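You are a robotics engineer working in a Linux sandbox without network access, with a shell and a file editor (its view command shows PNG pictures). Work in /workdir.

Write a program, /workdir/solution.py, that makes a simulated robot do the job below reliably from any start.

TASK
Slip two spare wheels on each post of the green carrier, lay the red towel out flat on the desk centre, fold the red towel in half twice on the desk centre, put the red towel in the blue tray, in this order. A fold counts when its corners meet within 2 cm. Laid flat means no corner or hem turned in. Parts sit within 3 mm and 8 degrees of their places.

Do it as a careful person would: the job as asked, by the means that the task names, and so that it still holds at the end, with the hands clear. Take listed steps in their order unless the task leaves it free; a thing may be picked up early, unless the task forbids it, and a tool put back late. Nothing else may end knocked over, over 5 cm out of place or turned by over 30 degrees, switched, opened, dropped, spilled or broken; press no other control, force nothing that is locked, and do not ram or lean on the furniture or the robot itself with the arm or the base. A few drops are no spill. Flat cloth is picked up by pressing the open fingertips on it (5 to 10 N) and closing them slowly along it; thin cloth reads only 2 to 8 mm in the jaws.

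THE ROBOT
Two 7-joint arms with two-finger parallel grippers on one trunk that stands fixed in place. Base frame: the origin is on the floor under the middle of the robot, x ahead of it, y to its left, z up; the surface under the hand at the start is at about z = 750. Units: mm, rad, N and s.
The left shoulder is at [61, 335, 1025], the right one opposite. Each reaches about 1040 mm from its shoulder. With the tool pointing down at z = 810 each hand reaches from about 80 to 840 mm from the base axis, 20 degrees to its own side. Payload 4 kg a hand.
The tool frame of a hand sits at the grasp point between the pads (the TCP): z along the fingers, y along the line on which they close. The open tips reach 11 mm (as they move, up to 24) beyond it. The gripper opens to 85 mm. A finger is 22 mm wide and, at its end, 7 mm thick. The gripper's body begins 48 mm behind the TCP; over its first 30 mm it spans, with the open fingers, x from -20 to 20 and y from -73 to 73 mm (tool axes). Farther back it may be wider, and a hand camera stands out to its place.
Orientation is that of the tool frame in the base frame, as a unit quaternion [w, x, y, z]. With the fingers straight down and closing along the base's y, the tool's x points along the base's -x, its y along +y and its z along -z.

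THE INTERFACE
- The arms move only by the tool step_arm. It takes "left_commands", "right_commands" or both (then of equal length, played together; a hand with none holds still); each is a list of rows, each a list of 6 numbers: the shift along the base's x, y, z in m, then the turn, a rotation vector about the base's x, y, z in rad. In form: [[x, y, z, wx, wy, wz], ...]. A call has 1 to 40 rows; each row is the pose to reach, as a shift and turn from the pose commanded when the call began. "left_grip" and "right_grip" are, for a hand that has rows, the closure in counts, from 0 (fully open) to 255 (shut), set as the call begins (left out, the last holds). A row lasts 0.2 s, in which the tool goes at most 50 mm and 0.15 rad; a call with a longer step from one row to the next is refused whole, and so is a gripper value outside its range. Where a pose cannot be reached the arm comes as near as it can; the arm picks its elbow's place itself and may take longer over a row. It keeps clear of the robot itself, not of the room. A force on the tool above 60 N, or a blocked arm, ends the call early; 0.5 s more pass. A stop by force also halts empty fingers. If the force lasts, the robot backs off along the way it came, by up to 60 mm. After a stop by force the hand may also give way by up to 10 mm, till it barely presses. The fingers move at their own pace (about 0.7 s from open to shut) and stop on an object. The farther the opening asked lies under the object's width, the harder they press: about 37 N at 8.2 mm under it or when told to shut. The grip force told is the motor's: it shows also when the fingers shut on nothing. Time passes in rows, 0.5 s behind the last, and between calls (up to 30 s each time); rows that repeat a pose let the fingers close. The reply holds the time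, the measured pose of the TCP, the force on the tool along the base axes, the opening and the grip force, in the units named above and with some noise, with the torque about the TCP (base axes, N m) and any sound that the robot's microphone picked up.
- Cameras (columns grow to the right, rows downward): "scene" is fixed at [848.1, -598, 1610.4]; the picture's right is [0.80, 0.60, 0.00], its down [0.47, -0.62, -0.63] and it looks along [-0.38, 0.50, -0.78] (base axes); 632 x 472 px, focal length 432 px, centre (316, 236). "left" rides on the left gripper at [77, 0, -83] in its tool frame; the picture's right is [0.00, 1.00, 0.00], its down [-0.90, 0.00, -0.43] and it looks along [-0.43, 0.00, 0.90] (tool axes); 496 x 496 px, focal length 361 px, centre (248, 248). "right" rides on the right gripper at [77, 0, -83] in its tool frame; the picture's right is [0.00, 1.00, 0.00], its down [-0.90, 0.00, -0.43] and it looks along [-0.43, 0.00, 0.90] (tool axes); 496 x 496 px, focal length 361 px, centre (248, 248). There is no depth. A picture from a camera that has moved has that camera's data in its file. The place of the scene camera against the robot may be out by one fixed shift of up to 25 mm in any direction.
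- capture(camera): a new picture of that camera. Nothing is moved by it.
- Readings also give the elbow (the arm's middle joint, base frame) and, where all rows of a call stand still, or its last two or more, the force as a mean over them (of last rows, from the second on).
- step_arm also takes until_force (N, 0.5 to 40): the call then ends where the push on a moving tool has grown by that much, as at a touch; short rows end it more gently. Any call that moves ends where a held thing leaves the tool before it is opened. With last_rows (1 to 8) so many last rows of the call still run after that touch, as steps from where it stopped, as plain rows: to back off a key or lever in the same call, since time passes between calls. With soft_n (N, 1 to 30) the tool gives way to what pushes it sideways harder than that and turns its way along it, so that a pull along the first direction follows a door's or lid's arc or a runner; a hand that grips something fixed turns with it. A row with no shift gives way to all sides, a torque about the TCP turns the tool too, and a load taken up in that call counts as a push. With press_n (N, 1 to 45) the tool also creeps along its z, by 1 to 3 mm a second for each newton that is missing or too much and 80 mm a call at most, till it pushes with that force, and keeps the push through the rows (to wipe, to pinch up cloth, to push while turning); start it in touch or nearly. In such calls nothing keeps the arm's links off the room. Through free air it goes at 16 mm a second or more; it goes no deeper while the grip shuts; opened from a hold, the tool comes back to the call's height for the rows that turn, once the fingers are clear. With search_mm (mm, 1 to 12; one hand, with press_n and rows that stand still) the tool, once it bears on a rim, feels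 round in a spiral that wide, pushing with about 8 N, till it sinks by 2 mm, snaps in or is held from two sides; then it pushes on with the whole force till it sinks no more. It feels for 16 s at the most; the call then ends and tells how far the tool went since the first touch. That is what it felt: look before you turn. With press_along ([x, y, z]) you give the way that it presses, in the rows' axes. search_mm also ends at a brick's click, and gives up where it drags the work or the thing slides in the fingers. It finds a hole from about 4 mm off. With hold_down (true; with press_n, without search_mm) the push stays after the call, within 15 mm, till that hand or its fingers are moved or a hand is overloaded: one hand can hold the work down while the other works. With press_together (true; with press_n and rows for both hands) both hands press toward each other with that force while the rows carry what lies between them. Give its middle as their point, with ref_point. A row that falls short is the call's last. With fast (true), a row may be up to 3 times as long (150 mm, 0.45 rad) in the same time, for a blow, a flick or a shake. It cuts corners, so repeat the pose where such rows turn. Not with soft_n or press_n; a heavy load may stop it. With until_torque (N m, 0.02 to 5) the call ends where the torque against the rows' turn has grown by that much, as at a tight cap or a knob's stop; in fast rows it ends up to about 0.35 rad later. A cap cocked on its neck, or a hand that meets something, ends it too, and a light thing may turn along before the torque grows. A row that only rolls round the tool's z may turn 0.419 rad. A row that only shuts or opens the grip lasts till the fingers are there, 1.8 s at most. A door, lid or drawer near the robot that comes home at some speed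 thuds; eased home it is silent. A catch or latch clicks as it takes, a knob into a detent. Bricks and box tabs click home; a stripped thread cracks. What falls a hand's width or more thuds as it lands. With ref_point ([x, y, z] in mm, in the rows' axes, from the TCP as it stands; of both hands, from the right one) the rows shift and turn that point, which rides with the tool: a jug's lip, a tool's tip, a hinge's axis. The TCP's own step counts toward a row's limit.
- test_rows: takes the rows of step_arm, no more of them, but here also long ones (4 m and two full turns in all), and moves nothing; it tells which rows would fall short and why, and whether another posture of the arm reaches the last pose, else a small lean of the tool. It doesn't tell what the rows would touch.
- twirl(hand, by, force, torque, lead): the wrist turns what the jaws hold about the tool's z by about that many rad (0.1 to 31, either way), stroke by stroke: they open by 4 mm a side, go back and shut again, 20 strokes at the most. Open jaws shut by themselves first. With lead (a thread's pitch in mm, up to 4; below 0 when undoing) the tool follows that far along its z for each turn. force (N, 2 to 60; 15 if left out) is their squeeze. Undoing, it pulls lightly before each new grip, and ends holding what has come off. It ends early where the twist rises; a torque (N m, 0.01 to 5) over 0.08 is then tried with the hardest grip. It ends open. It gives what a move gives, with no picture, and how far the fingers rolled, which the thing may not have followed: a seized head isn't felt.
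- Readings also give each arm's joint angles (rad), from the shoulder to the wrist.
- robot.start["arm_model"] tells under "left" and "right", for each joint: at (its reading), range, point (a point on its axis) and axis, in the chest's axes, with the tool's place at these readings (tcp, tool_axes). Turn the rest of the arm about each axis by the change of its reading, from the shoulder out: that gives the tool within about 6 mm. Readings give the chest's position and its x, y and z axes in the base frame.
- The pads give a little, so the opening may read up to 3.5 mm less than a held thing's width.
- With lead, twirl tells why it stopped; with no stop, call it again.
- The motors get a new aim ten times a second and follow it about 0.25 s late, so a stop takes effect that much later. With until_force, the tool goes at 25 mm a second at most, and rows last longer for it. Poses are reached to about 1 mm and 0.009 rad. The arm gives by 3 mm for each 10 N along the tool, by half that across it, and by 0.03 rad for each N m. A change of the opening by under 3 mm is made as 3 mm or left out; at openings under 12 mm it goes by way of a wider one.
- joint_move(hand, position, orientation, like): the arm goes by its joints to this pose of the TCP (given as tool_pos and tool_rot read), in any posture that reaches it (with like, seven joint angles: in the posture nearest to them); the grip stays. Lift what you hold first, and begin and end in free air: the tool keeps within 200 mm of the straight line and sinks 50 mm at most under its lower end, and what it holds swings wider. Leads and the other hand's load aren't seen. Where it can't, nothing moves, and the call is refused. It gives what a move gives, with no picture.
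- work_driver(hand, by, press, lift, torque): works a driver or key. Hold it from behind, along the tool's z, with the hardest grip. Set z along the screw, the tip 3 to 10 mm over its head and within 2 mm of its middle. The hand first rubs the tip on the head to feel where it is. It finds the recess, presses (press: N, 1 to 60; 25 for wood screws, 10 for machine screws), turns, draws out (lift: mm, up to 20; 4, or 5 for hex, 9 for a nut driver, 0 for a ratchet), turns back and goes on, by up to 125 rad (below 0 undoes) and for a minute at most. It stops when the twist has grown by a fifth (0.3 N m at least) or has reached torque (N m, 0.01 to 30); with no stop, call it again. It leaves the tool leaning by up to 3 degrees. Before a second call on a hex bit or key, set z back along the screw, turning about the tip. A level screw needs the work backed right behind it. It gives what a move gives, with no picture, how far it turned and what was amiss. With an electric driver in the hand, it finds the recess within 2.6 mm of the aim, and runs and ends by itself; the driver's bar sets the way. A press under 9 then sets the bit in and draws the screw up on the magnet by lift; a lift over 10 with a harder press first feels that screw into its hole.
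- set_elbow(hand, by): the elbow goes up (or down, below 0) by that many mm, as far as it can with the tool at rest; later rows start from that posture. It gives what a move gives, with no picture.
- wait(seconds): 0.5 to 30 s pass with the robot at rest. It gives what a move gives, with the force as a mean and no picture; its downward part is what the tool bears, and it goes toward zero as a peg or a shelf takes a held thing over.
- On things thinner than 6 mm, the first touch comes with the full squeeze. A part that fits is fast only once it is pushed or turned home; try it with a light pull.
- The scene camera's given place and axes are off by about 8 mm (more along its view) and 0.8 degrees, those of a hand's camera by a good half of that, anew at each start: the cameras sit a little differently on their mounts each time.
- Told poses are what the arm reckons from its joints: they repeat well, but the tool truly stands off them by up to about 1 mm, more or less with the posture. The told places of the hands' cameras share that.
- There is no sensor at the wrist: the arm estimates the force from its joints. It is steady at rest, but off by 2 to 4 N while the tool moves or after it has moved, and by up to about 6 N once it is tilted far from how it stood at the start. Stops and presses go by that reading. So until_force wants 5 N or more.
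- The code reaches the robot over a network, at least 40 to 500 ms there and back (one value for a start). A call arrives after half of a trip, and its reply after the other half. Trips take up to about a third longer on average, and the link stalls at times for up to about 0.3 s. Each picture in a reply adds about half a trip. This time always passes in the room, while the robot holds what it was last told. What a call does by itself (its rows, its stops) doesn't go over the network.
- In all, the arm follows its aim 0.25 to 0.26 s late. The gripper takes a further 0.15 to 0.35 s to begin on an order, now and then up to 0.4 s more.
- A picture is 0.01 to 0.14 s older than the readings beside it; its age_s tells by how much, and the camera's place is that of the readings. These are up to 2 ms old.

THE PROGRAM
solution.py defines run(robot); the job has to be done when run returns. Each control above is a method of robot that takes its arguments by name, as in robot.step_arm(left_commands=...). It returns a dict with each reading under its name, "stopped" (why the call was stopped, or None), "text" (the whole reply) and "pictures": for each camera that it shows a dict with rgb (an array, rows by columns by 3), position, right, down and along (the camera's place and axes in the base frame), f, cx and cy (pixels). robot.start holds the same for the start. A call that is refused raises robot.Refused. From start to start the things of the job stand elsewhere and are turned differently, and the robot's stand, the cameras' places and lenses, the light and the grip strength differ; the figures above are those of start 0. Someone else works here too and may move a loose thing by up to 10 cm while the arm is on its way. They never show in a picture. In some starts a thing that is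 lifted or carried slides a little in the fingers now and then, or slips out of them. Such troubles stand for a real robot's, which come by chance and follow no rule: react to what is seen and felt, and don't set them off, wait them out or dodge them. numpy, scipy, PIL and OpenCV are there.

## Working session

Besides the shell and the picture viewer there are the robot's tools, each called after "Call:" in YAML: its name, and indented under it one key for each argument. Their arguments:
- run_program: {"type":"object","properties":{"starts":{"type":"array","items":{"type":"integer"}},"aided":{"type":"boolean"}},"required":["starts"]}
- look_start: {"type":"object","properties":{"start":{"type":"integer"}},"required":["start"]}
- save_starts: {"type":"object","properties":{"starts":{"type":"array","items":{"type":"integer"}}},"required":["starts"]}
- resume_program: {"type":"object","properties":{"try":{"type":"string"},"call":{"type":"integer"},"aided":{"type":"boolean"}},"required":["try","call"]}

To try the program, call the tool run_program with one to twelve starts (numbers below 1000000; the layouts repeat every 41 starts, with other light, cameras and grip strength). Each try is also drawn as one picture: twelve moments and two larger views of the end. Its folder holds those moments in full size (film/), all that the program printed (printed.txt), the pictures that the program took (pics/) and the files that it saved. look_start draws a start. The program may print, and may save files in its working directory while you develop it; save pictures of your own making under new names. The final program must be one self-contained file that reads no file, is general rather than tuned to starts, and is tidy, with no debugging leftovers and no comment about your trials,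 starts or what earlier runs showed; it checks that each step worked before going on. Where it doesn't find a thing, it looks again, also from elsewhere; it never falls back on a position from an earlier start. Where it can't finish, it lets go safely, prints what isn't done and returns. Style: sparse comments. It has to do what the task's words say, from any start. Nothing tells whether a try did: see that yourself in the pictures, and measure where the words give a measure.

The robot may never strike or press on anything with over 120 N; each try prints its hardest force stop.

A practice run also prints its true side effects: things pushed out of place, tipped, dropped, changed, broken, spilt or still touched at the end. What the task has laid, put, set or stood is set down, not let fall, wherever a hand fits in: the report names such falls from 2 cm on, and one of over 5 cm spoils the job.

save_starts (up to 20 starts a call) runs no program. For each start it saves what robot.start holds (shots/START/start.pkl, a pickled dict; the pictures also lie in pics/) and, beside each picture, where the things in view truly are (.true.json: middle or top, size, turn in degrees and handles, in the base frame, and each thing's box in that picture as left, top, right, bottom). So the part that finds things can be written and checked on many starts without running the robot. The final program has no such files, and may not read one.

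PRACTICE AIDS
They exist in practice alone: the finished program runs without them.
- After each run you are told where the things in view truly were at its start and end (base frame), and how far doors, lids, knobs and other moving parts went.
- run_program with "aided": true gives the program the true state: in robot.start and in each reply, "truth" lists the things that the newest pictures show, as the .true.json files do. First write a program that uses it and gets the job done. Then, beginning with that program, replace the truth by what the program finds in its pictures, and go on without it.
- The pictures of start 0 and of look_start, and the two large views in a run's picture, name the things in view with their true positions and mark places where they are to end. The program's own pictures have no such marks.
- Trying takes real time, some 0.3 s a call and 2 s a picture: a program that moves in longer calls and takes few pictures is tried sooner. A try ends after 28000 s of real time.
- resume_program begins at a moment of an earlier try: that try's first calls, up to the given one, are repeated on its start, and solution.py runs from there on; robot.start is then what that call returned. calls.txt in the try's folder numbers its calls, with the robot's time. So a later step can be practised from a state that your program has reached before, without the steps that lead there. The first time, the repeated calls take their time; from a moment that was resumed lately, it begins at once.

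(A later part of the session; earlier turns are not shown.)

View /workdir/v/a.png

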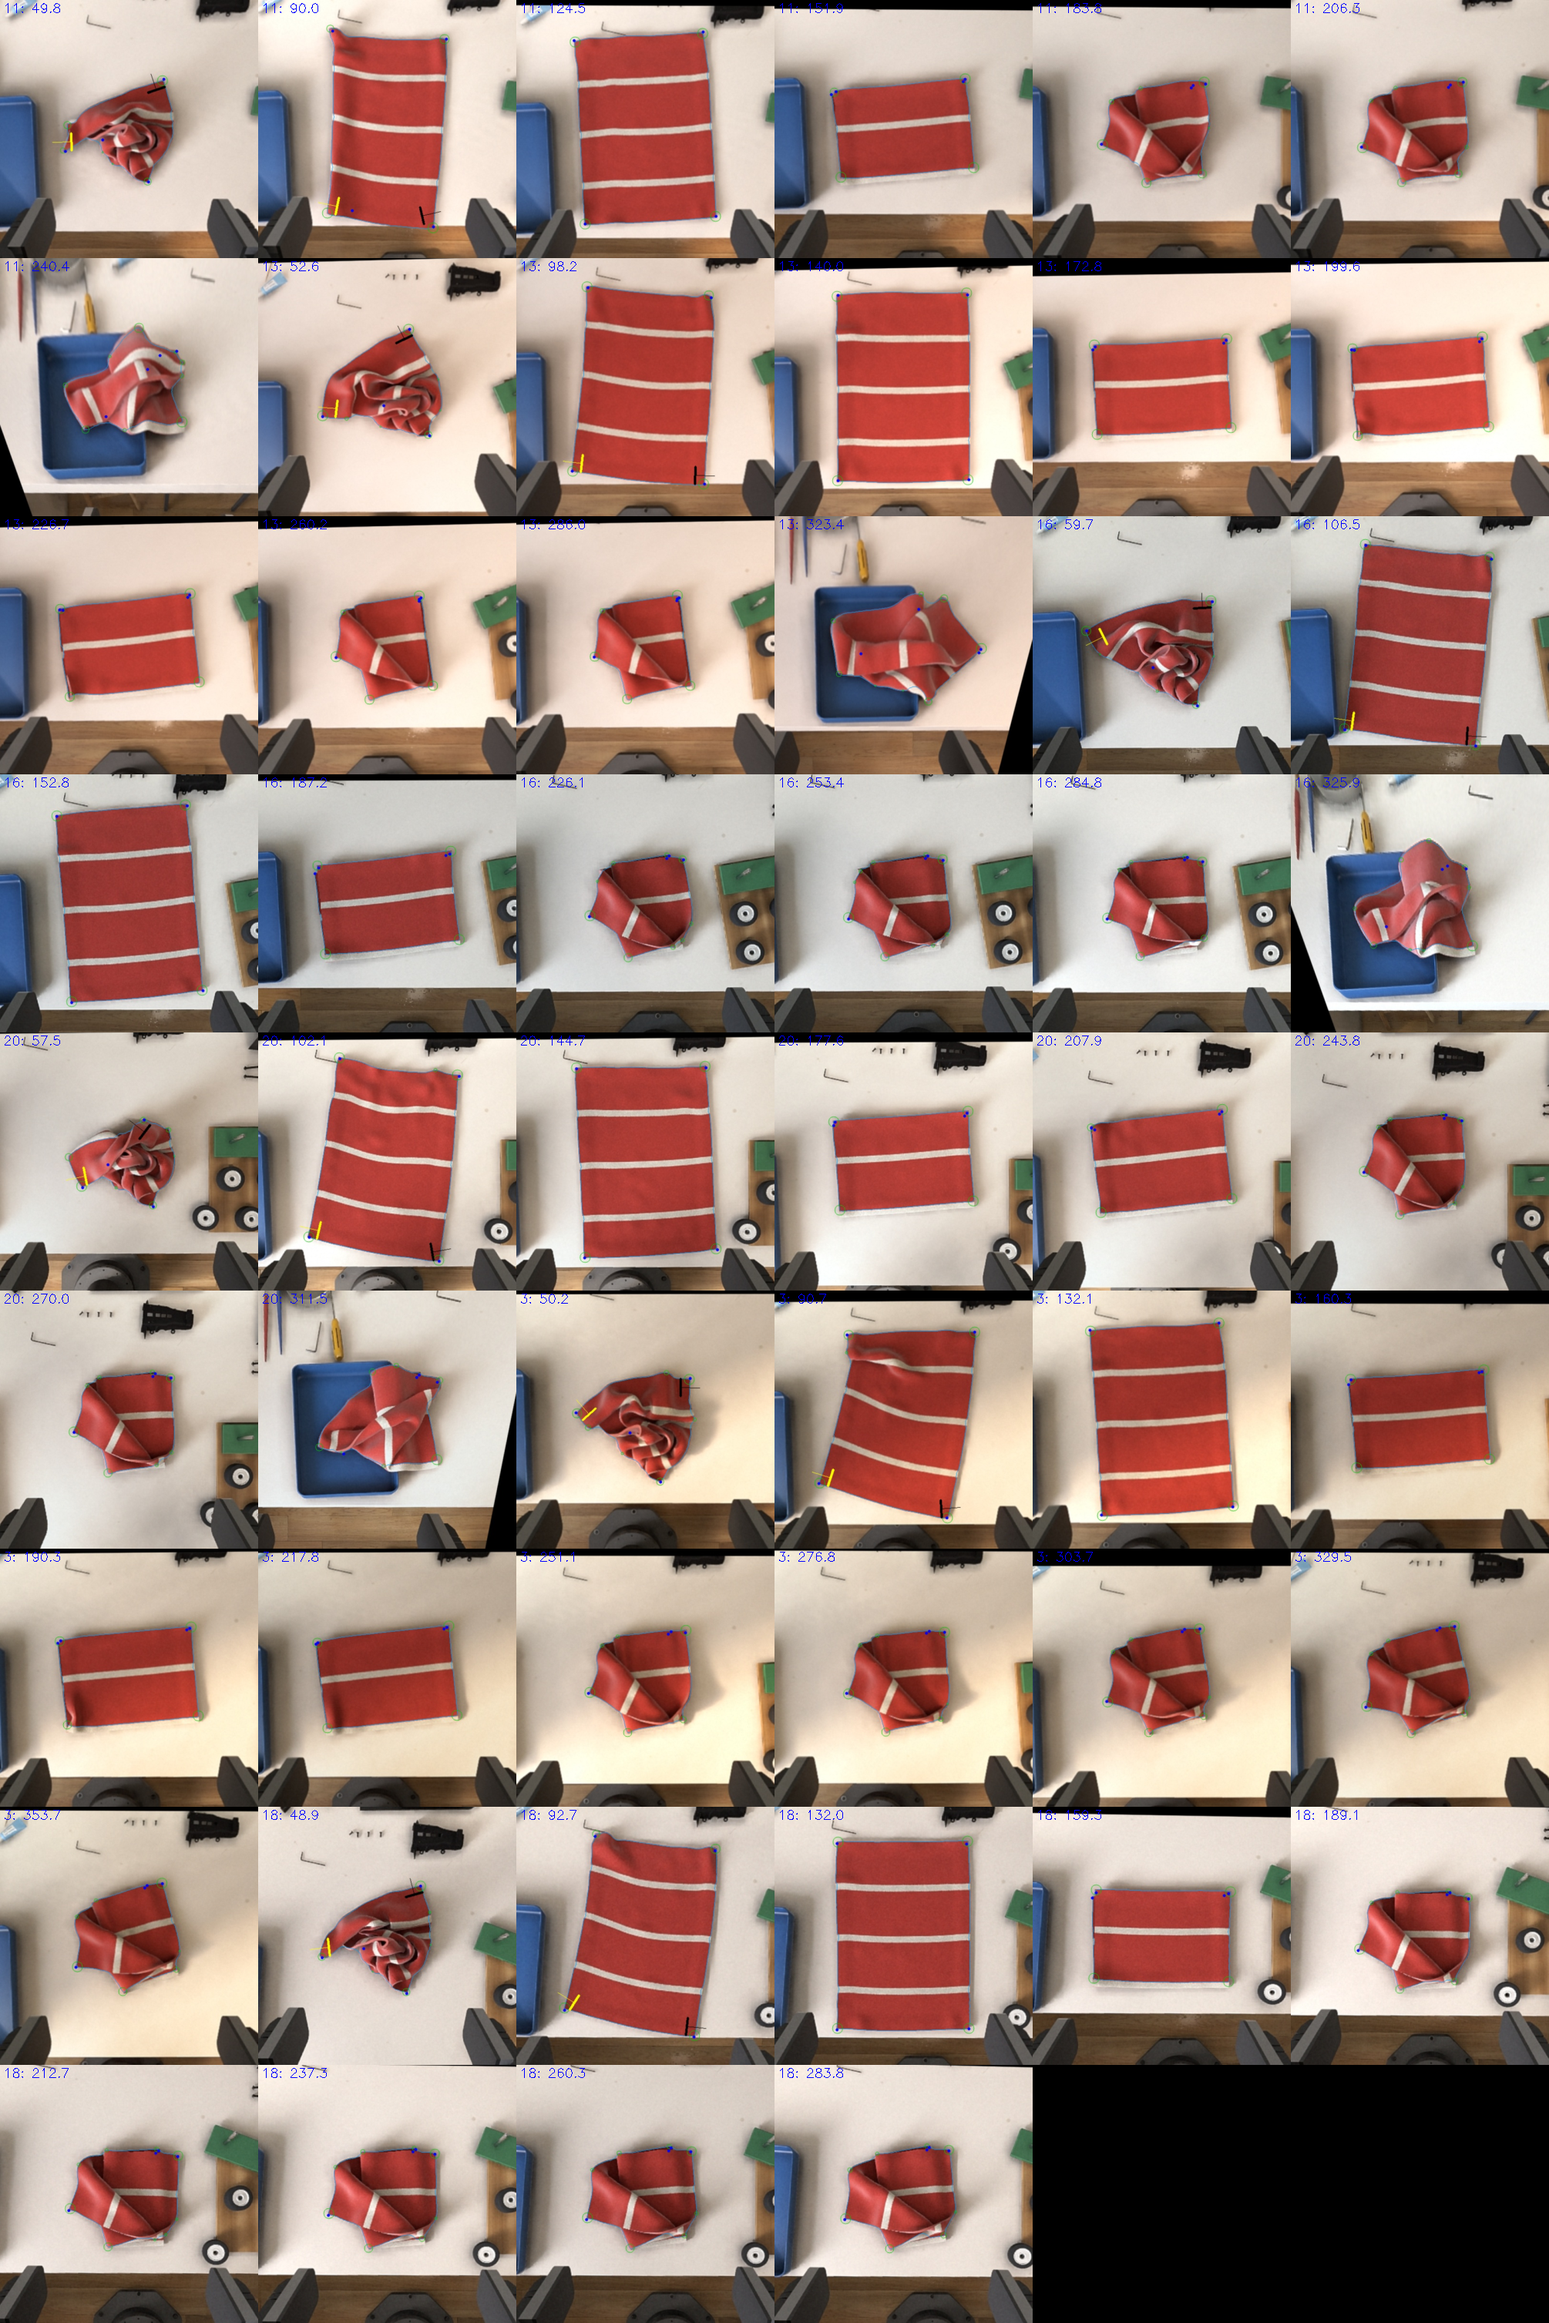

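```bash
cd /workdir && for s in 0 1 23 20 3 18; do echo == $s; grep -v "^  look\|^carrier\|^calib" runs/027_start$s/log.txt | sed -n '/^first_fold/,$p' | grep "^pinch\|_fold\|^ \[" | cut -c1-260; done; cat dev/e11.py | head -120
```

```text
== 0
first_fold True [[ 508.6   100.67]
 [ 501.87 -182.35]
 [ 712.09   92.42]
 [ 704.51 -188.84]] [203.66 202.74] [283.09 281.36]
pinch {'left': (([553.57,  80.83]), ([555.39,  83.25, 763.85]), 4.4), 'right': (([703.45,  74.75]), ([704.96,  79.06, 760.13]), 3.6)}
pinched {'left': 3.6, 'right': 3.6}
second_fold True [[ 541.5    47.21]
 [ 509.21 -166.95]
 [ 681.46   22.98]
 [ 701.33 -181.75]] [142.05 192.69] [216.58 205.69]
 [ 496.4  -165.03]
 [ 682.93   19.56]
 [ 699.05 -183.08]] [100.01 203.45] [234.1  203.27]
pinch {'left': (([627.96,  12.2 ]), ([630.82,  20.8 , 762.66]), 0.0)}
pinched {'left': 0.0}
 [ 515.83 -139.66]
 [ 687.06   46.03]
 [ 715.53 -149.05]] [138.25 199.92] [226.59 197.14]
pinch {'left': (([614.01,  41.77]), ([616.41,  49.97, 761.98]), 0.0)}
pinched {'left': 0.0}
 [ 516.1  -116.42]
 [ 692.4    65.51]
 [ 716.77 -130.26]] [139.96 201.14] [224.15 197.28]
pinch {'left': (([618.53,  61.58]), ([620.76,  69.98, 761.03]), 0.0)}
pinched {'left': 0.0}
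 [ 519.16  -95.96]
 [ 698.36   84.  ]
 [ 720.36 -112.8 ]] [138.45 201.9 ] [225.88 198.02]
== 1
first_fold True [[522.3  202.37]
 [541.22 -77.5 ]
 [711.11 217.17]
 [729.73 -65.81]] [189.39 188.88] [280.52 283.59]
pinch {'left': (([704.39, 198.59]), ([705.74, 201.16, 759.56]), 0.7), 'right': (([554.85, 186.87]), ([556.26, 190.1 , 763.77]), 4.1)}
pinched {'left': 0.7, 'right': 4.1}
second_fold False [[519.96 211.94]
 [536.88 -61.56]
 [701.09 227.31]
 [725.71 -49.73]] [181.77 189.2 ] [274.02 278.13]
pinch {'left': (([694.44, 208.69]), ([695.82, 211.42, 759.52]), 1.2), 'right': (([544.97, 196.  ]), ([547.24, 200.09, 762.1 ]), 4.1)}
pinched {'left': 0.0, 'right': 4.1}
second_fold False [[518.06 220.11]
 [534.41 -52.97]
 [701.19 233.21]
 [723.64 -44.58]] [183.6  189.41] [273.57 278.69]
pinch {'left': (([694.25, 214.67]), ([695.34, 217.49, 761.95]), 6.7), 'right': (([544.63, 203.97]), ([546.5 , 207.77, 761.76]), 4.1)}
pinched {'left': 3.6, 'right': 4.1}
second_fold True [[531.6  106.73]
 [534.94 -27.75]
 [699.63 143.8 ]
 [733.2  -40.38]] [172.07 198.67] [134.52 187.22]
 [538.08 -45.51]
 [699.65 140.28]
 [731.62 -44.  ]] [174.94 193.55] [177.41 187.04]
pinch {'left': (([613.5 , 111.88]), ([613.4 , 121.72, 763.7 ]), 0.0)}
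pinched {'left': 0.0}
 [540.07 -22.15]
 [696.1  167.79]
 [734.4  -16.67]] [173.16 194.41] [186.36 188.4 ]
pinch {'left': (([610.15, 141.61]), ([611.23, 151.37, 762.72]), 0.0)}
pinched {'left': 0.0}
 [544.87  -6.31]
 [694.95 190.66]
 [739.21   4.62]] [172.73 194.65] [185.86 191.24]
pinch {'left': (([610.54, 160.5 ]), ([610.84, 169.41, 761.5 ]), 0.0)}
pinched {'left': 0.0}
 [543.74  11.93]
 [694.87 216.27]
 [738.47  21.87]] [172.41 194.98] [191.89 199.23]
== 23
first_fold True [[ 515.19   79.48]
 [ 508.99 -205.06]
 [ 713.31   79.84]
 [ 710.   -206.44]] [198.12 201.01] [284.61 286.3 ]
pinch {'left': (([555.26,  61.55]), ([557.3 ,  64.45, 762.52]), 0.0), 'right': (([705.26,  61.82]), ([706.67,  65.87, 760.06]), 0.0)}
pinched {'left': 0.0, 'right': 0.0}
second_fold False [[ 515.9    87.52]
 [ 497.89 -191.34]
 [ 713.37   78.15]
 [ 698.6  -205.06]] [197.69 201.19] [279.44 283.59]
pinch {'left': (([554.5 ,  67.67]), ([557.35,  70.76, 764.44]), 6.8), 'right': (([704.34,  60.56]), ([705.3 ,  65.14, 760.61]), 0.8)}
pinched {'left': 6.8, 'right': 0.0}
second_fold False [[ 517.51  100.23]
 [ 486.74 -173.3 ]
 [ 713.57   75.99]
 [ 686.17 -199.57]] [197.55 201.15] [275.26 276.92]
pinch {'left': (([554.49,  77.53]), ([555.45,  79.95, 763.72]), 7.2), 'right': (([703.35,  59.11]), ([705.27,  62.65, 760.75]), 4.3)}
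pinched {'left': 7.2, 'right': 4.0}
second_fold True [[ 546.71   33.75]
 [ 493.21 -154.85]
 [ 701.09  -16.05]
 [ 684.75 -202.15]] [162.21 197.29] [196.04 186.81]
 [ 489.52 -148.92]
 [ 702.8   -20.6 ]
 [ 680.05 -204.77]] [168.14 198.54] [195.28 185.56]
pinch {'left': (([615.64, -13.67]), ([620.62,  -4.48, 761.92]), 2.9)}
pinched {'left': 0.0}
 [ 502.5  -124.02]
 [ 714.36    0.08]
 [ 693.79 -180.89]] [132.46 199.56] [209.68 182.13]
pinch {'left': (([644.67,  10.3 ]), ([650.07,  19.1 , 758.58]), 0.0)}
pinched {'left': 0.0}
 [ 500.15 -108.48]
 [ 727.49   10.51]
 [ 700.21 -170.83]] [138.66 209.55] [221.65 183.38]
pinch {'left': (([655.98,  26.95]), ([661.85,  35.26, 759.76]), 0.0)}
pinched {'left': 0.0}
 [ 513.32  -93.82]
 [ 740.5    28.09]
 [ 714.9  -153.77]] [141.31 210.31] [224.71 183.65]
== 20
first_fold True [[ 515.83   70.93]
 [ 536.48 -210.99]
 [ 705.28   86.15]
 [ 726.69 -199.98]] [190.07 190.53] [282.68 286.93]
pinch {'left': (([549.03,  55.54]), ([549.88,  58.22, 762.06]), 0.8), 'right': (([698.55,  67.55]), ([699.4 ,  72.  , 761.81]), 4.0)}
pinched {'left': 0.4, 'right': 4.0}
second_fold False [[ 516.33   76.95]
 [ 545.73 -197.84]
 [ 702.59   99.37]
 [ 734.93 -177.46]] [187.6 190.3] [276.35 278.71]
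pinch {'left': (([547.76,  62.6 ]), ([548.4 ,  64.25, 763.27]), 4.0), 'right': (([696.68,  80.53]), ([697.54,  84.52, 761.08]), 4.4)}
pinched {'left': 4.0, 'right': 4.0}
second_fold True [[ 517.17  -26.09]
 [ 551.23 -189.4 ]
 [ 709.7     2.32]
 [ 721.85 -185.2 ]] [194.61 170.67] [166.83 187.92]
 [ 546.72 -186.08]
 [ 710.67   -9.8 ]
 [ 722.37 -187.24]] [194.9  175.65] [167.31 177.82]
pinch {'left': (([614.85, -39.65]), ([615.69, -33.2 , 766.14]), 4.4)}
pinched {'left': 4.4}
 [451.52 102.63]
 [662.51 221.51]
 [626.25 120.97]] [224.69 175.69] [261.1  106.88]
== 3
first_fold True [[ 515.77   40.86]
 [ 535.63 -239.61]
 [ 703.39   58.38]
 [ 724.69 -227.25]] [188.44 189.46] [281.18 286.42]
pinch {'left': (([547.5 ,  25.75]), ([548.58,  28.28, 762.04]), 4.0), 'right': (([696.85,  39.7 ]), ([697.41,  43.9 , 759.1 ]), 0.0)}
pinched {'left': 4.0, 'right': 0.0}
second_fold False [[ 515.14   47.43]
 [ 535.99 -227.76]
 [ 694.46   67.15]
 [ 725.09 -212.73]] [180.4 189.7] [275.98 281.56]
pinch {'left': (([539.09,  31.96]), ([539.96,  34.7 , 760.69]), 4.0), 'right': (([688.2 ,  48.36]), ([689.27,  52.59, 759.07]), 0.0)}
pinched {'left': 4.0, 'right': 0.0}
second_fold False [[ 509.5    52.69]
 [ 537.71 -220.58]
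 [ 690.74   76.4 ]
 [ 726.76 -202.44]] [182.78 189.92] [274.72 281.16]
pinch {'left': (([536.1 ,  38.02]), ([537.22,  40.05, 761.12]), 4.8), 'right': (([684.83,  57.48]), ([685.79,  62.38, 760.01]), 4.0)}
pinched {'left': 4.0, 'right': 4.0}
second_fold True [[ 511.01  -36.71]
 [ 548.93 -212.96]
 [ 707.47  -18.6 ]
 [ 730.82 -205.18]] [197.29 182.06] [180.28 188.03]
 [ 550.97 -214.4 ]
 [ 706.18  -19.97]
 [ 727.71 -208.54]] [197.33 176.84] [185.89 189.79]
pinch {'left': (([609.35, -50.55]), ([631.06, -15.04, 765.48]), 0.0)}
pinched {'left': 0.0}
 [ 586.51 -179.56]
 [ 724.59   25.91]
 [ 764.76 -156.88]] [191.23 179.69] [194.46 187.15]
pinch {'left': (([631.69,  -7.06]), ([631.73,  -0.36, 760.31]), 4.3)}
pinched {'left': 0.0}
 [ 591.27 -180.97]
 [ 718.04   35.42]
 [ 770.22 -144.34]] [180.61 182.66] [205.71 187.18]
pinch {'left': (([630.5 ,   2.73]), ([630.72,  10.07, 760.96]), 0.0)}
pinched {'left': 0.0}
 [ 597.42 -171.34]
 [ 714.7    52.36]
 [ 775.33 -128.97]] [169.56 182.89] [193.83 191.2 ]
== 18
first_fold True [[532.26 235.67]
 [526.71 -48.12]
 [721.14 236.23]
 [717.7  -50.69]] [188.88 191.01] [283.84 286.95]
pinch {'left': (([713.04, 218.21]), ([714.33, 223.91, 763.05]), 5.6), 'right': (([563.04, 217.76]), ([565.16, 220.39, 763.97]), 3.9)}
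pinched {'left': 3.6, 'right': 3.9}
second_fold True [[526.96 156.94]
 [541.38 -44.07]
 [698.54 151.87]
 [716.35 -53.56]] [171.65 175.23] [201.53 206.21]
 [549.68 -48.07]
 [697.84 148.16]
 [716.61 -55.65]] [178.99 167.1 ] [203.64 204.67]
pinch {'left': (([607.7, 126.7]), ([608.71, 133.65, 769.35]), 0.0)}
pinched {'left': 0.0}
 [555.1  -25.98]
 [693.88 178.95]
 [724.56 -26.61]] [167.72 169.46] [207.22 207.83]
pinch {'left': (([609.98, 155.08]), ([609.89, 163.64, 766.5 ]), 0.0)}
pinched {'left': 0.0}
 [554.22  -8.63]
 [689.37 203.52]
 [730.89  -1.78]] [158.5 176.8] [212.69 209.46]
pinch {'left': (([610.23, 179.15]), ([610.04, 188.6 , 766.07]), 0.0)}
pinched {'left': 0.0}
 [553.1    7.49]
 [687.55 226.55]
 [737.2   17.95]] [153.55 184.4 ] [210.75 214.43]
def run(robot):
    b=B(robot)
    C=b.towel('right')
    h='left'; T=np.array([595.,316])
    S=np.array([620.,-17.])
    b.move({'right':([560,-260,900],down(270,55)),h:(v3(S,900),down())})
    P=S-[0,24]
    edge2(b,{h:(P,down(180,0))},[0,1],w=56,steps=(44,32,22,0),thick=10,high=60)
    b.towel('right'); b.cap('left')
    def at(p,z,l): 
        Q=lean(down(),0,-l); return (v3(p,750+z)-24*Q.apply(Z),Q)
    def go(*w,**k): b.path({h:[at(*q) for q in w]},**k)
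    go((P+[0,30],60,25),(P+[0,60],170,40),step=25); b.towel('right'); b.cap('scene')
    go((T+[0,-75],175,45),step=30); b.towel('scene')
    go((T+[0,-70],130,45),(T+[0,-30],95,45),(T+[0,20],50,40),(T+[0,45],25,35),step=15,hold=2); b.towel('left')
    b.grip({h:35}); b.towel('left')
    b.by({h:[0,20,60]})
    b.move({h:(v3(T-[80,0],1050),down(180,25))},grip={h:85}); b.towel('left')
```

```bash
cd /workdir && cat dev/base1.py | tail -90; for f in 6 7 8 9 10; do echo "#### e$f"; cat dev/e$f.py; done; for r in 013 014 015 016 017 018 019 020 021; do echo "== $r"; grep -i "width\|edge\|pinch" runs/${r}_start2/printed.txt | head -8 | cut -c1-200; done
```

```text
        q=s.last[h+'_tool_rot']; return Rot.from_quat([q[1],q[2],q[3],q[0]])
    def path(s,ways,step=40.,turn=.135,grip={},hold=0,**kw):
        "ways: hand -> list of (pos, rot); the lists are of equal length"
        rows={h:[] for h in ways}; at={h:s.cmd[h] for h in ways}
        for i in range(len(next(iter(ways.values())))):
            D={}; n=1
            for h in ways:
                p,R=ways[h][i]; p0,R0=at[h]
                p=p0 if p is None else np.array(p,float); R=R0 if R is None else R
                l0,y0=split(h,p0,R0); l1,y1=split(h,p,R)
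                if abs(y1-y0)>5.7: y1-=np.sign(y1-y0)*2*np.pi
                D[h]=(p-p0,l0,l1-l0,y0,y1-y0); n=max(n,int(np.ceil(np.linalg.norm(p-p0)/step-1e-6)),int(np.ceil((np.linalg.norm(l1-l0)+abs(y1-y0))/turn-1e-6)))
            for h,(d,l0,dl,y0,dy) in D.items():
                p0,R0=at[h]
                rows[h]+=[(p0+d*k/n,join(l0+dl*k/n,y0+dy*k/n)) for k in range(1,n+1)]; at[h]=rows[h][-1]
        for h in ways: rows[h]+=[rows[h][-1]]*hold
        while len(rows[h]):
            a={}; n=min(40,len(rows[h]))
            for g in ways:
                p0,R0=s.cmd[g]
                while max(np.linalg.norm((R*R0.inv()).as_rotvec()) for p,R in rows[g][:n])>2.9: n-=1
            for g in ways:
                p0,R0=s.cmd[g]
                a[g+'_commands']=[[*map(float,(p-p0)/1000),*map(float,(R*R0.inv()).as_rotvec())] for p,R in rows[g][:n]]
                if g in grip: a[g+'_grip']=counts(grip[g])
                s.cmd[g]=rows[g][n-1]; rows[g]=rows[g][n:]
            t=time.time()
            o=s.take(s.r.step_arm(**a,**kw))
            err=max(np.linalg.norm(s.pos(g)-s.cmd[g][0]) for g in ways)
            print('move %.0fs clk %.1f err %.1f'%(time.time()-t,o['clock'],err),(o['stopped'] or '')[:110],*[(g[0],o[g+'_tool_pos'],o[g+'_ft_force'],o[g+'_width']) for g in ways])
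            if err>14 and 'press_n' not in kw and not o['stopped']: print('   SHORT',[l for l in o['text'].split('\n') if not l.startswith(('left_','right_','chest','clock'))],[(o[g+'_joint angles'],o[g+'_elbow']) for g in ways])
            if o['stopped'] or 'press_n' in kw or err>14:
                for g in ways: s.sync(g)
                if o['stopped']: break
        return o
    def move(s,goals,**kw): return s.path({h:[g] for h,g in goals.items()},**kw)
    def by(s,goals,**kw): return s.move({h:(s.cmd[h][0]+g,None) for h,g in goals.items()},**kw)
    def grip(s,g,**kw): return s.move({h:(None,None) for h in g},grip=g,**kw)
    def jm(s,h,p,R):
        p=np.array(p,float); w=p-310*R.apply(Z)-SH[h]; a=np.arctan2(w[1],w[0]); sg=-1 if h=='left' else 1
        like=[sg*a,.6,0,1.4,0,1.2,0]
        q=R.as_quat(); o=s.take(s.r.joint_move(hand=h,position=list(map(float,p)),orientation=[float(q[i]) for i in (3,0,1,2)],like=list(map(float,like)))); s.sync(h)
        print('jm',h,o['clock'],o[h+'_tool_pos'],o[h+'_joint angles'],np.round(like,2).tolist(),o['stopped']); return o
    def cap(s,c):
        o=s.take(s.r.capture(camera=c)); return o['pictures'][c]
    def towel(s,c='scene'):
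        s.cap(c)
        for t in s.last.get('truth',[]):
            if t['name']=='red towel':
                C=np.array(t['own_corners']); print('TOWEL',t['own_corners'],'open',t['lies_open'],'top',t['top_z'],'sides',np.linalg.norm(C-np.roll(C,-1,0),axis=1),{k:v for k,v in t.items() if k not in('own_corners','lies_open','top_z','name','box','corners')}); return C
def tip(w): return np.interp(w,[0,20,45,65,85],[24,23.5,21,17,11])
def pinch(b,G,w=36,force=7.,z=750,high=90):
    "G: hand -> (xy, R)"
    def tcp(p,R,zz): return v3(p,zz)-R.apply(Z)*tip(w)+Z*11*abs(R.apply([1,0,0])[2])
    b.move({h:(tcp(p,R,z+high),R) for h,(p,R) in G.items()},grip={h:w for h in G})
    b.move({h:(tcp(p,R,z+8),R) for h,(p,R) in G.items()})
    b.move({h:(None,None) for h in G},press_n=force,hold=4,press_along=[0,0,-1])
    b.move({h:(None,None) for h in G},press_n=force,hold=5,press_along=[0,0,-1],grip={h:0 for h in G})
def lean(R,dx=0,dy=0):
    "turn R so that the fingers point dx degrees toward +x and dy degrees toward +y"
    return Rot.from_rotvec(np.radians([dy,-dx,0]))*R
def overhead(b,x=560,y=-40):
    b.move({'left':([450,330,1000],down()),'right':([x,y,1100],down(180,25))},grip={'left':85,'right':85}); C=b.towel('right'); return C
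def arc(P,E,R0,R1,h,H=120,z1=765,n=16):
    l0,y0=split(h,v3(P,775),R0); l1,y1=split(h,v3(E,775),R1); out=[]
    for t in np.linspace(0,1,n+1)[1:]:
        s=(1-np.cos(np.pi*t))/2; Rh=join(l0+(l1-l0)*s,y0+(y1-y0)*s)
        out.append((v3(P+(E-P)*s,757+(z1-757)*t+H*np.sin(np.pi*t))-Rh.apply(Z)*24,Rh))
    return out
def pinch2(b,G,w=36,force=7.,z=750,high=50):
    def tcp(p,R,zz): return v3(p,zz)-R.apply(Z)*tip(w)+Z*(11*abs(R.apply([1,0,0])[2])+(w/2+7)*abs(R.apply([0,1,0])[2]))
    b.move({h:(tcp(p,R,z+high),R) for h,(p,R) in G.items()},grip={h:w for h in G})
    b.move({h:(tcp(p,R,z+6),R) for h,(p,R) in G.items()})
    b.move({h:(None,None) for h in G},press_n=force,hold=4,press_along=[0,0,-1])
    for h in G: b.cap(h)
    b.move({h:(None,None) for h in G},press_n=force,hold=5,press_along=[0,0,-1],grip={h:0 for h in G})
def pinch3(b,G,w=44,force=7.,z=750,high=50,steps=(32,20,0)):
    def tcp(p,R,zz): return v3(p,zz)-R.apply(Z)*tip(w)+Z*(11*abs(R.apply([1,0,0])[2])+(w/2+7)*abs(R.apply([0,1,0])[2]))
    b.move({h:(tcp(p,R,z+high),R) for h,(p,R) in G.items()},grip={h:w for h in G})
    b.move({h:(tcp(p,R,z+10),R) for h,(p,R) in G.items()},hold=1)
    b.move({h:(None,None) for h in G},press_n=force,hold=5,press_along=[0,0,-1])
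    for s in steps: b.move({h:(None,None) for h in G},press_n=force,hold=1,press_along=[0,0,-1],grip={h:s for h in G})
def edge2(b,G,out,w=38,force=7.,steps=(30,22,15,0),thick=6.,z=750,high=45):
    ax=np.cross(v3(out,0),-Z)
    def pose(h,s): return Rot.from_rotvec(ax*np.arcsin(thick/(s+7)))*G[h][1]
    def tcp(p,R,zz): return v3(p,zz)-R.apply(Z)*tip(w)+Z*(11*abs(R.apply([1,0,0])[2])+(w/2+7)*abs(R.apply([0,1,0])[2]))
    b.move({h:(tcp(p,pose(h,w),z+high),pose(h,w)) for h,(p,R) in G.items()},grip={h:w for h in G})
    b.move({h:(tcp(p,pose(h,w),z+5),pose(h,w)) for h,(p,R) in G.items()},hold=1)
    b.move({h:(None,None) for h in G},press_n=force,hold=5,press_along=[0,0,-1])
    for s in steps: b.move({h:(None,pose(h,max(s,13))) for h in G},press_n=force,hold=2,press_along=[0,0,-1],grip={h:s for h in G})
#### e6
def run(robot):
    b=B(robot)
    C=b.towel('right')
    x1=(C[0][0]+C[3][0])/2; y1=(C[0][1]+C[3][1])/2; x2=(C[1][0]+C[2][0])/2; y2=(C[1][1]+C[2][1])/2
    R={'left':down(180,38),'right':down(180,25)}
    P={'left':np.array([x1-158,y1-16]),'right':np.array([x1-8,y1-16])}
    edge2(b,{h:(P[h],R[h]) for h in LR},[0,1])
    b.towel('left'); b.cap('right')
    R={h:b.rot(h) for h in LR}
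    R1={'left':down(180,38),'right':down(180,15)}
    E={'left':np.array([x2-158,y2+40]),'right':np.array([x2-8,y2+40])}
    A={h:arc(P[h],E[h],R[h],R1[h],h,H=80,z1=778) for h in LR}
    b.path({h:A[h][:10] for h in LR},step=30); C=b.towel('left'); b.cap('right')
    y2=(C[1][1]+C[2][1])/2; x2=(C[1][0]+C[2][0])/2
    E={'left':np.array([x2-163,y2+28]),'right':np.array([x2-13,y2+28])}
    A={h:arc(P[h],E[h],R[h],R1[h],h,H=80,z1=778) for h in LR}
    b.path({h:A[h][10:] for h in LR},step=30); b.towel('right'); b.cap('left')
    b.grip({'left':40,'right':40}); b.towel('right'); b.cap('left')
    b.by({h:[0,-15,60] for h in LR})
    C=overhead(b,520)
#### e7
def edgepinch(b,h,p,R0,out,w,force,steps,thick=6.,pics=True,z=750):
    "out: unit xy vector pointing out of the cloth"
    ax=np.cross(v3(out,0),-Z)
    def pose(s):
        th=np.arcsin(thick/(s+7)); return Rot.from_rotvec(ax*th)*R0
    R=pose(w); print('z',R.apply(Z))
    def tcp(p,R,zz): return v3(p,zz)-R.apply(Z)*tip(w)+Z*(11*abs(R.apply([1,0,0])[2])+(w/2+7)*abs(R.apply([0,1,0])[2]))
    b.move({h:(tcp(p,R,z+40),R)},grip={h:w},hold=2)
    b.move({h:(tcp(p,R,z+5),R)},hold=2)
    o=b.move({h:(None,None)},press_n=force,hold=5,press_along=[0,0,-1]); print(o[h+'_moment'])
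    b.cap(h)
    for s in steps:
        o=b.move({h:(None,pose(max(s,13)))},press_n=force,hold=2,press_along=[0,0,-1],grip={h:s}); print(o[h+'_moment'])
        if pics: b.cap(h)
def run(robot):
    b=B(robot)
    C=b.towel('right')
    x1=(C[0][0]+C[3][0])/2; y1=(C[0][1]+C[3][1])/2; x2=(C[1][0]+C[2][0])/2; y2=(C[1][1]+C[2][1])/2
    b.move({'right':([600,0,950],down(180,10))})
    edgepinch(b,'right',[x2-14,y2+16],down(180,0),[0,-1],38,7,[30,22,15,0])
    b.by({'right':[0,0,25]}); b.towel('right')
    b.grip({'right':40}); b.by({'right':[0,0,60]})
    b.move({'left':([600,200,950],down(180,10)),'right':([550,-250,950],down(180,10))})
    C=b.towel('left');x1=(C[0][0]+C[3][0])/2; y1=(C[0][1]+C[3][1])/2
    edgepinch(b,'left',[x1-8,y1-16],down(180,25),[0,1],38,7,[30,22,15,0])
    b.by({'left':[0,0,25]}); b.towel('left')
#### e8
def run(robot):
    b=B(robot)
    C=b.towel('right')
    x1=(C[0][0]+C[3][0])/2; y1=(C[0][1]+C[3][1])/2; x2=(C[1][0]+C[2][0])/2; y2=(C[1][1]+C[2][1])/2
    R={'left':down(180,38),'right':down(180,15)}
    x=(x1+x2)/2; y=(y1+y2)/2
    P={'left':np.array([x-155,y]),'right':np.array([x-12,y])}
    pinch3(b,{h:(P[h],R[h]) for h in LR},w=44,high=50)
    b.towel('left'); b.cap('right')
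    def at(dy,z): return {h:(v3(P[h]+[0,dy],750+z)-24*R[h].apply(Z),R[h]) for h in LR}
    def go(*w,**k): b.path({h:[at(*q)[h] for q in w] for h in LR},**k)
    go((0,150),(-80,150),step=25); b.towel('left'); b.cap('right')
    go((-70,128),(-30,108),(20,70),step=15); b.towel('left'); b.cap('right')
    go((60,35),(85,22),step=15,hold=2); b.towel('left'); b.cap('right')
    b.grip({'left':35,'right':35}); b.towel('right'); b.cap('left')
    b.by({h:[0,10,60] for h in LR})
    C=overhead(b,520)
#### e9
def run(robot):
    b=B(robot)
    C=b.towel('right')
    C=C[np.argsort(C[:,0])]; N=C[:2,:2].mean(0); F=C[2:,:2].mean(0)
    R={'left':down(180,10),'right':down(180,32)}
    P={'left':N+[12,0],'right':F-[12,0]}
    b.move({'left':([400,200,950],R['left']),'right':([700,-100,950],R['right'])})
    pinch3(b,{h:(P[h],R[h]) for h in LR},w=44,high=50)
    b.towel('left'); b.cap('right')
    def at(dy,z): return {h:(v3(P[h]+[0,dy],750+z)-24*R[h].apply(Z),R[h]) for h in LR}
    def go(*w,**k): b.path({h:[at(*q)[h] for q in w] for h in LR},**k)
    go((0,160),(-100,160),step=25); b.towel('left'); b.cap('right')
    go((-90,132),(-50,112),(0,70),(40,35),(70,18),step=15,hold=2); b.towel('left'); b.cap('right')
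    b.grip({'left':30,'right':30})
    b.by({h:[0,10,60] for h in LR})
    C=overhead(b,560)
#### e10
def run(robot):
    b=B(robot)
    C=b.towel('right')
    M=np.array([t for t in b.last['truth'] if t['name']=='red towel'][0]['centre'])[:2].astype(float)
    C=C[np.argsort(C[:,0])]; N=C[:2,:2].mean(0); F=C[2:,:2].mean(0); d=unit(F-N); a=np.degrees(np.arctan2(d[1],d[0]))
    M=M+d*np.dot((N+F)/2-M,d)
    h='right'; R=down(90+a,0)
    b.move({'left':([520,200,930],down(90,55)),h:(v3(M,900),R)})
    pinch3(b,{h:(M,R)},w=44,high=50)
    b.towel('left'); b.cap('right')
    def at(dx,z,l): 
        Q=lean(R,l); return (v3(M+d*dx,750+z)-24*Q.apply(Z),Q)
    def go(*w,**k): b.path({h:[at(*q) for q in w]},**k)
    go((0,120,0),(0,215,15),(130,215,30),step=25); b.towel('left'); b.cap('scene')
    go((120,187,30),(80,165,35),(0,100,45),(-70,40,55),(-110,20,55),step=15,hold=2); b.towel('left'); b.cap('right')
    b.grip({h:25}); b.towel('left')
    b.by({h:[-40,0,30]}); b.by({h:[0,0,60]}); b.towel('left')
    C=overhead(b,520)
== 013
== 014
== 015
== 016
== 017
== 018
== 019
== 020
== 021
```

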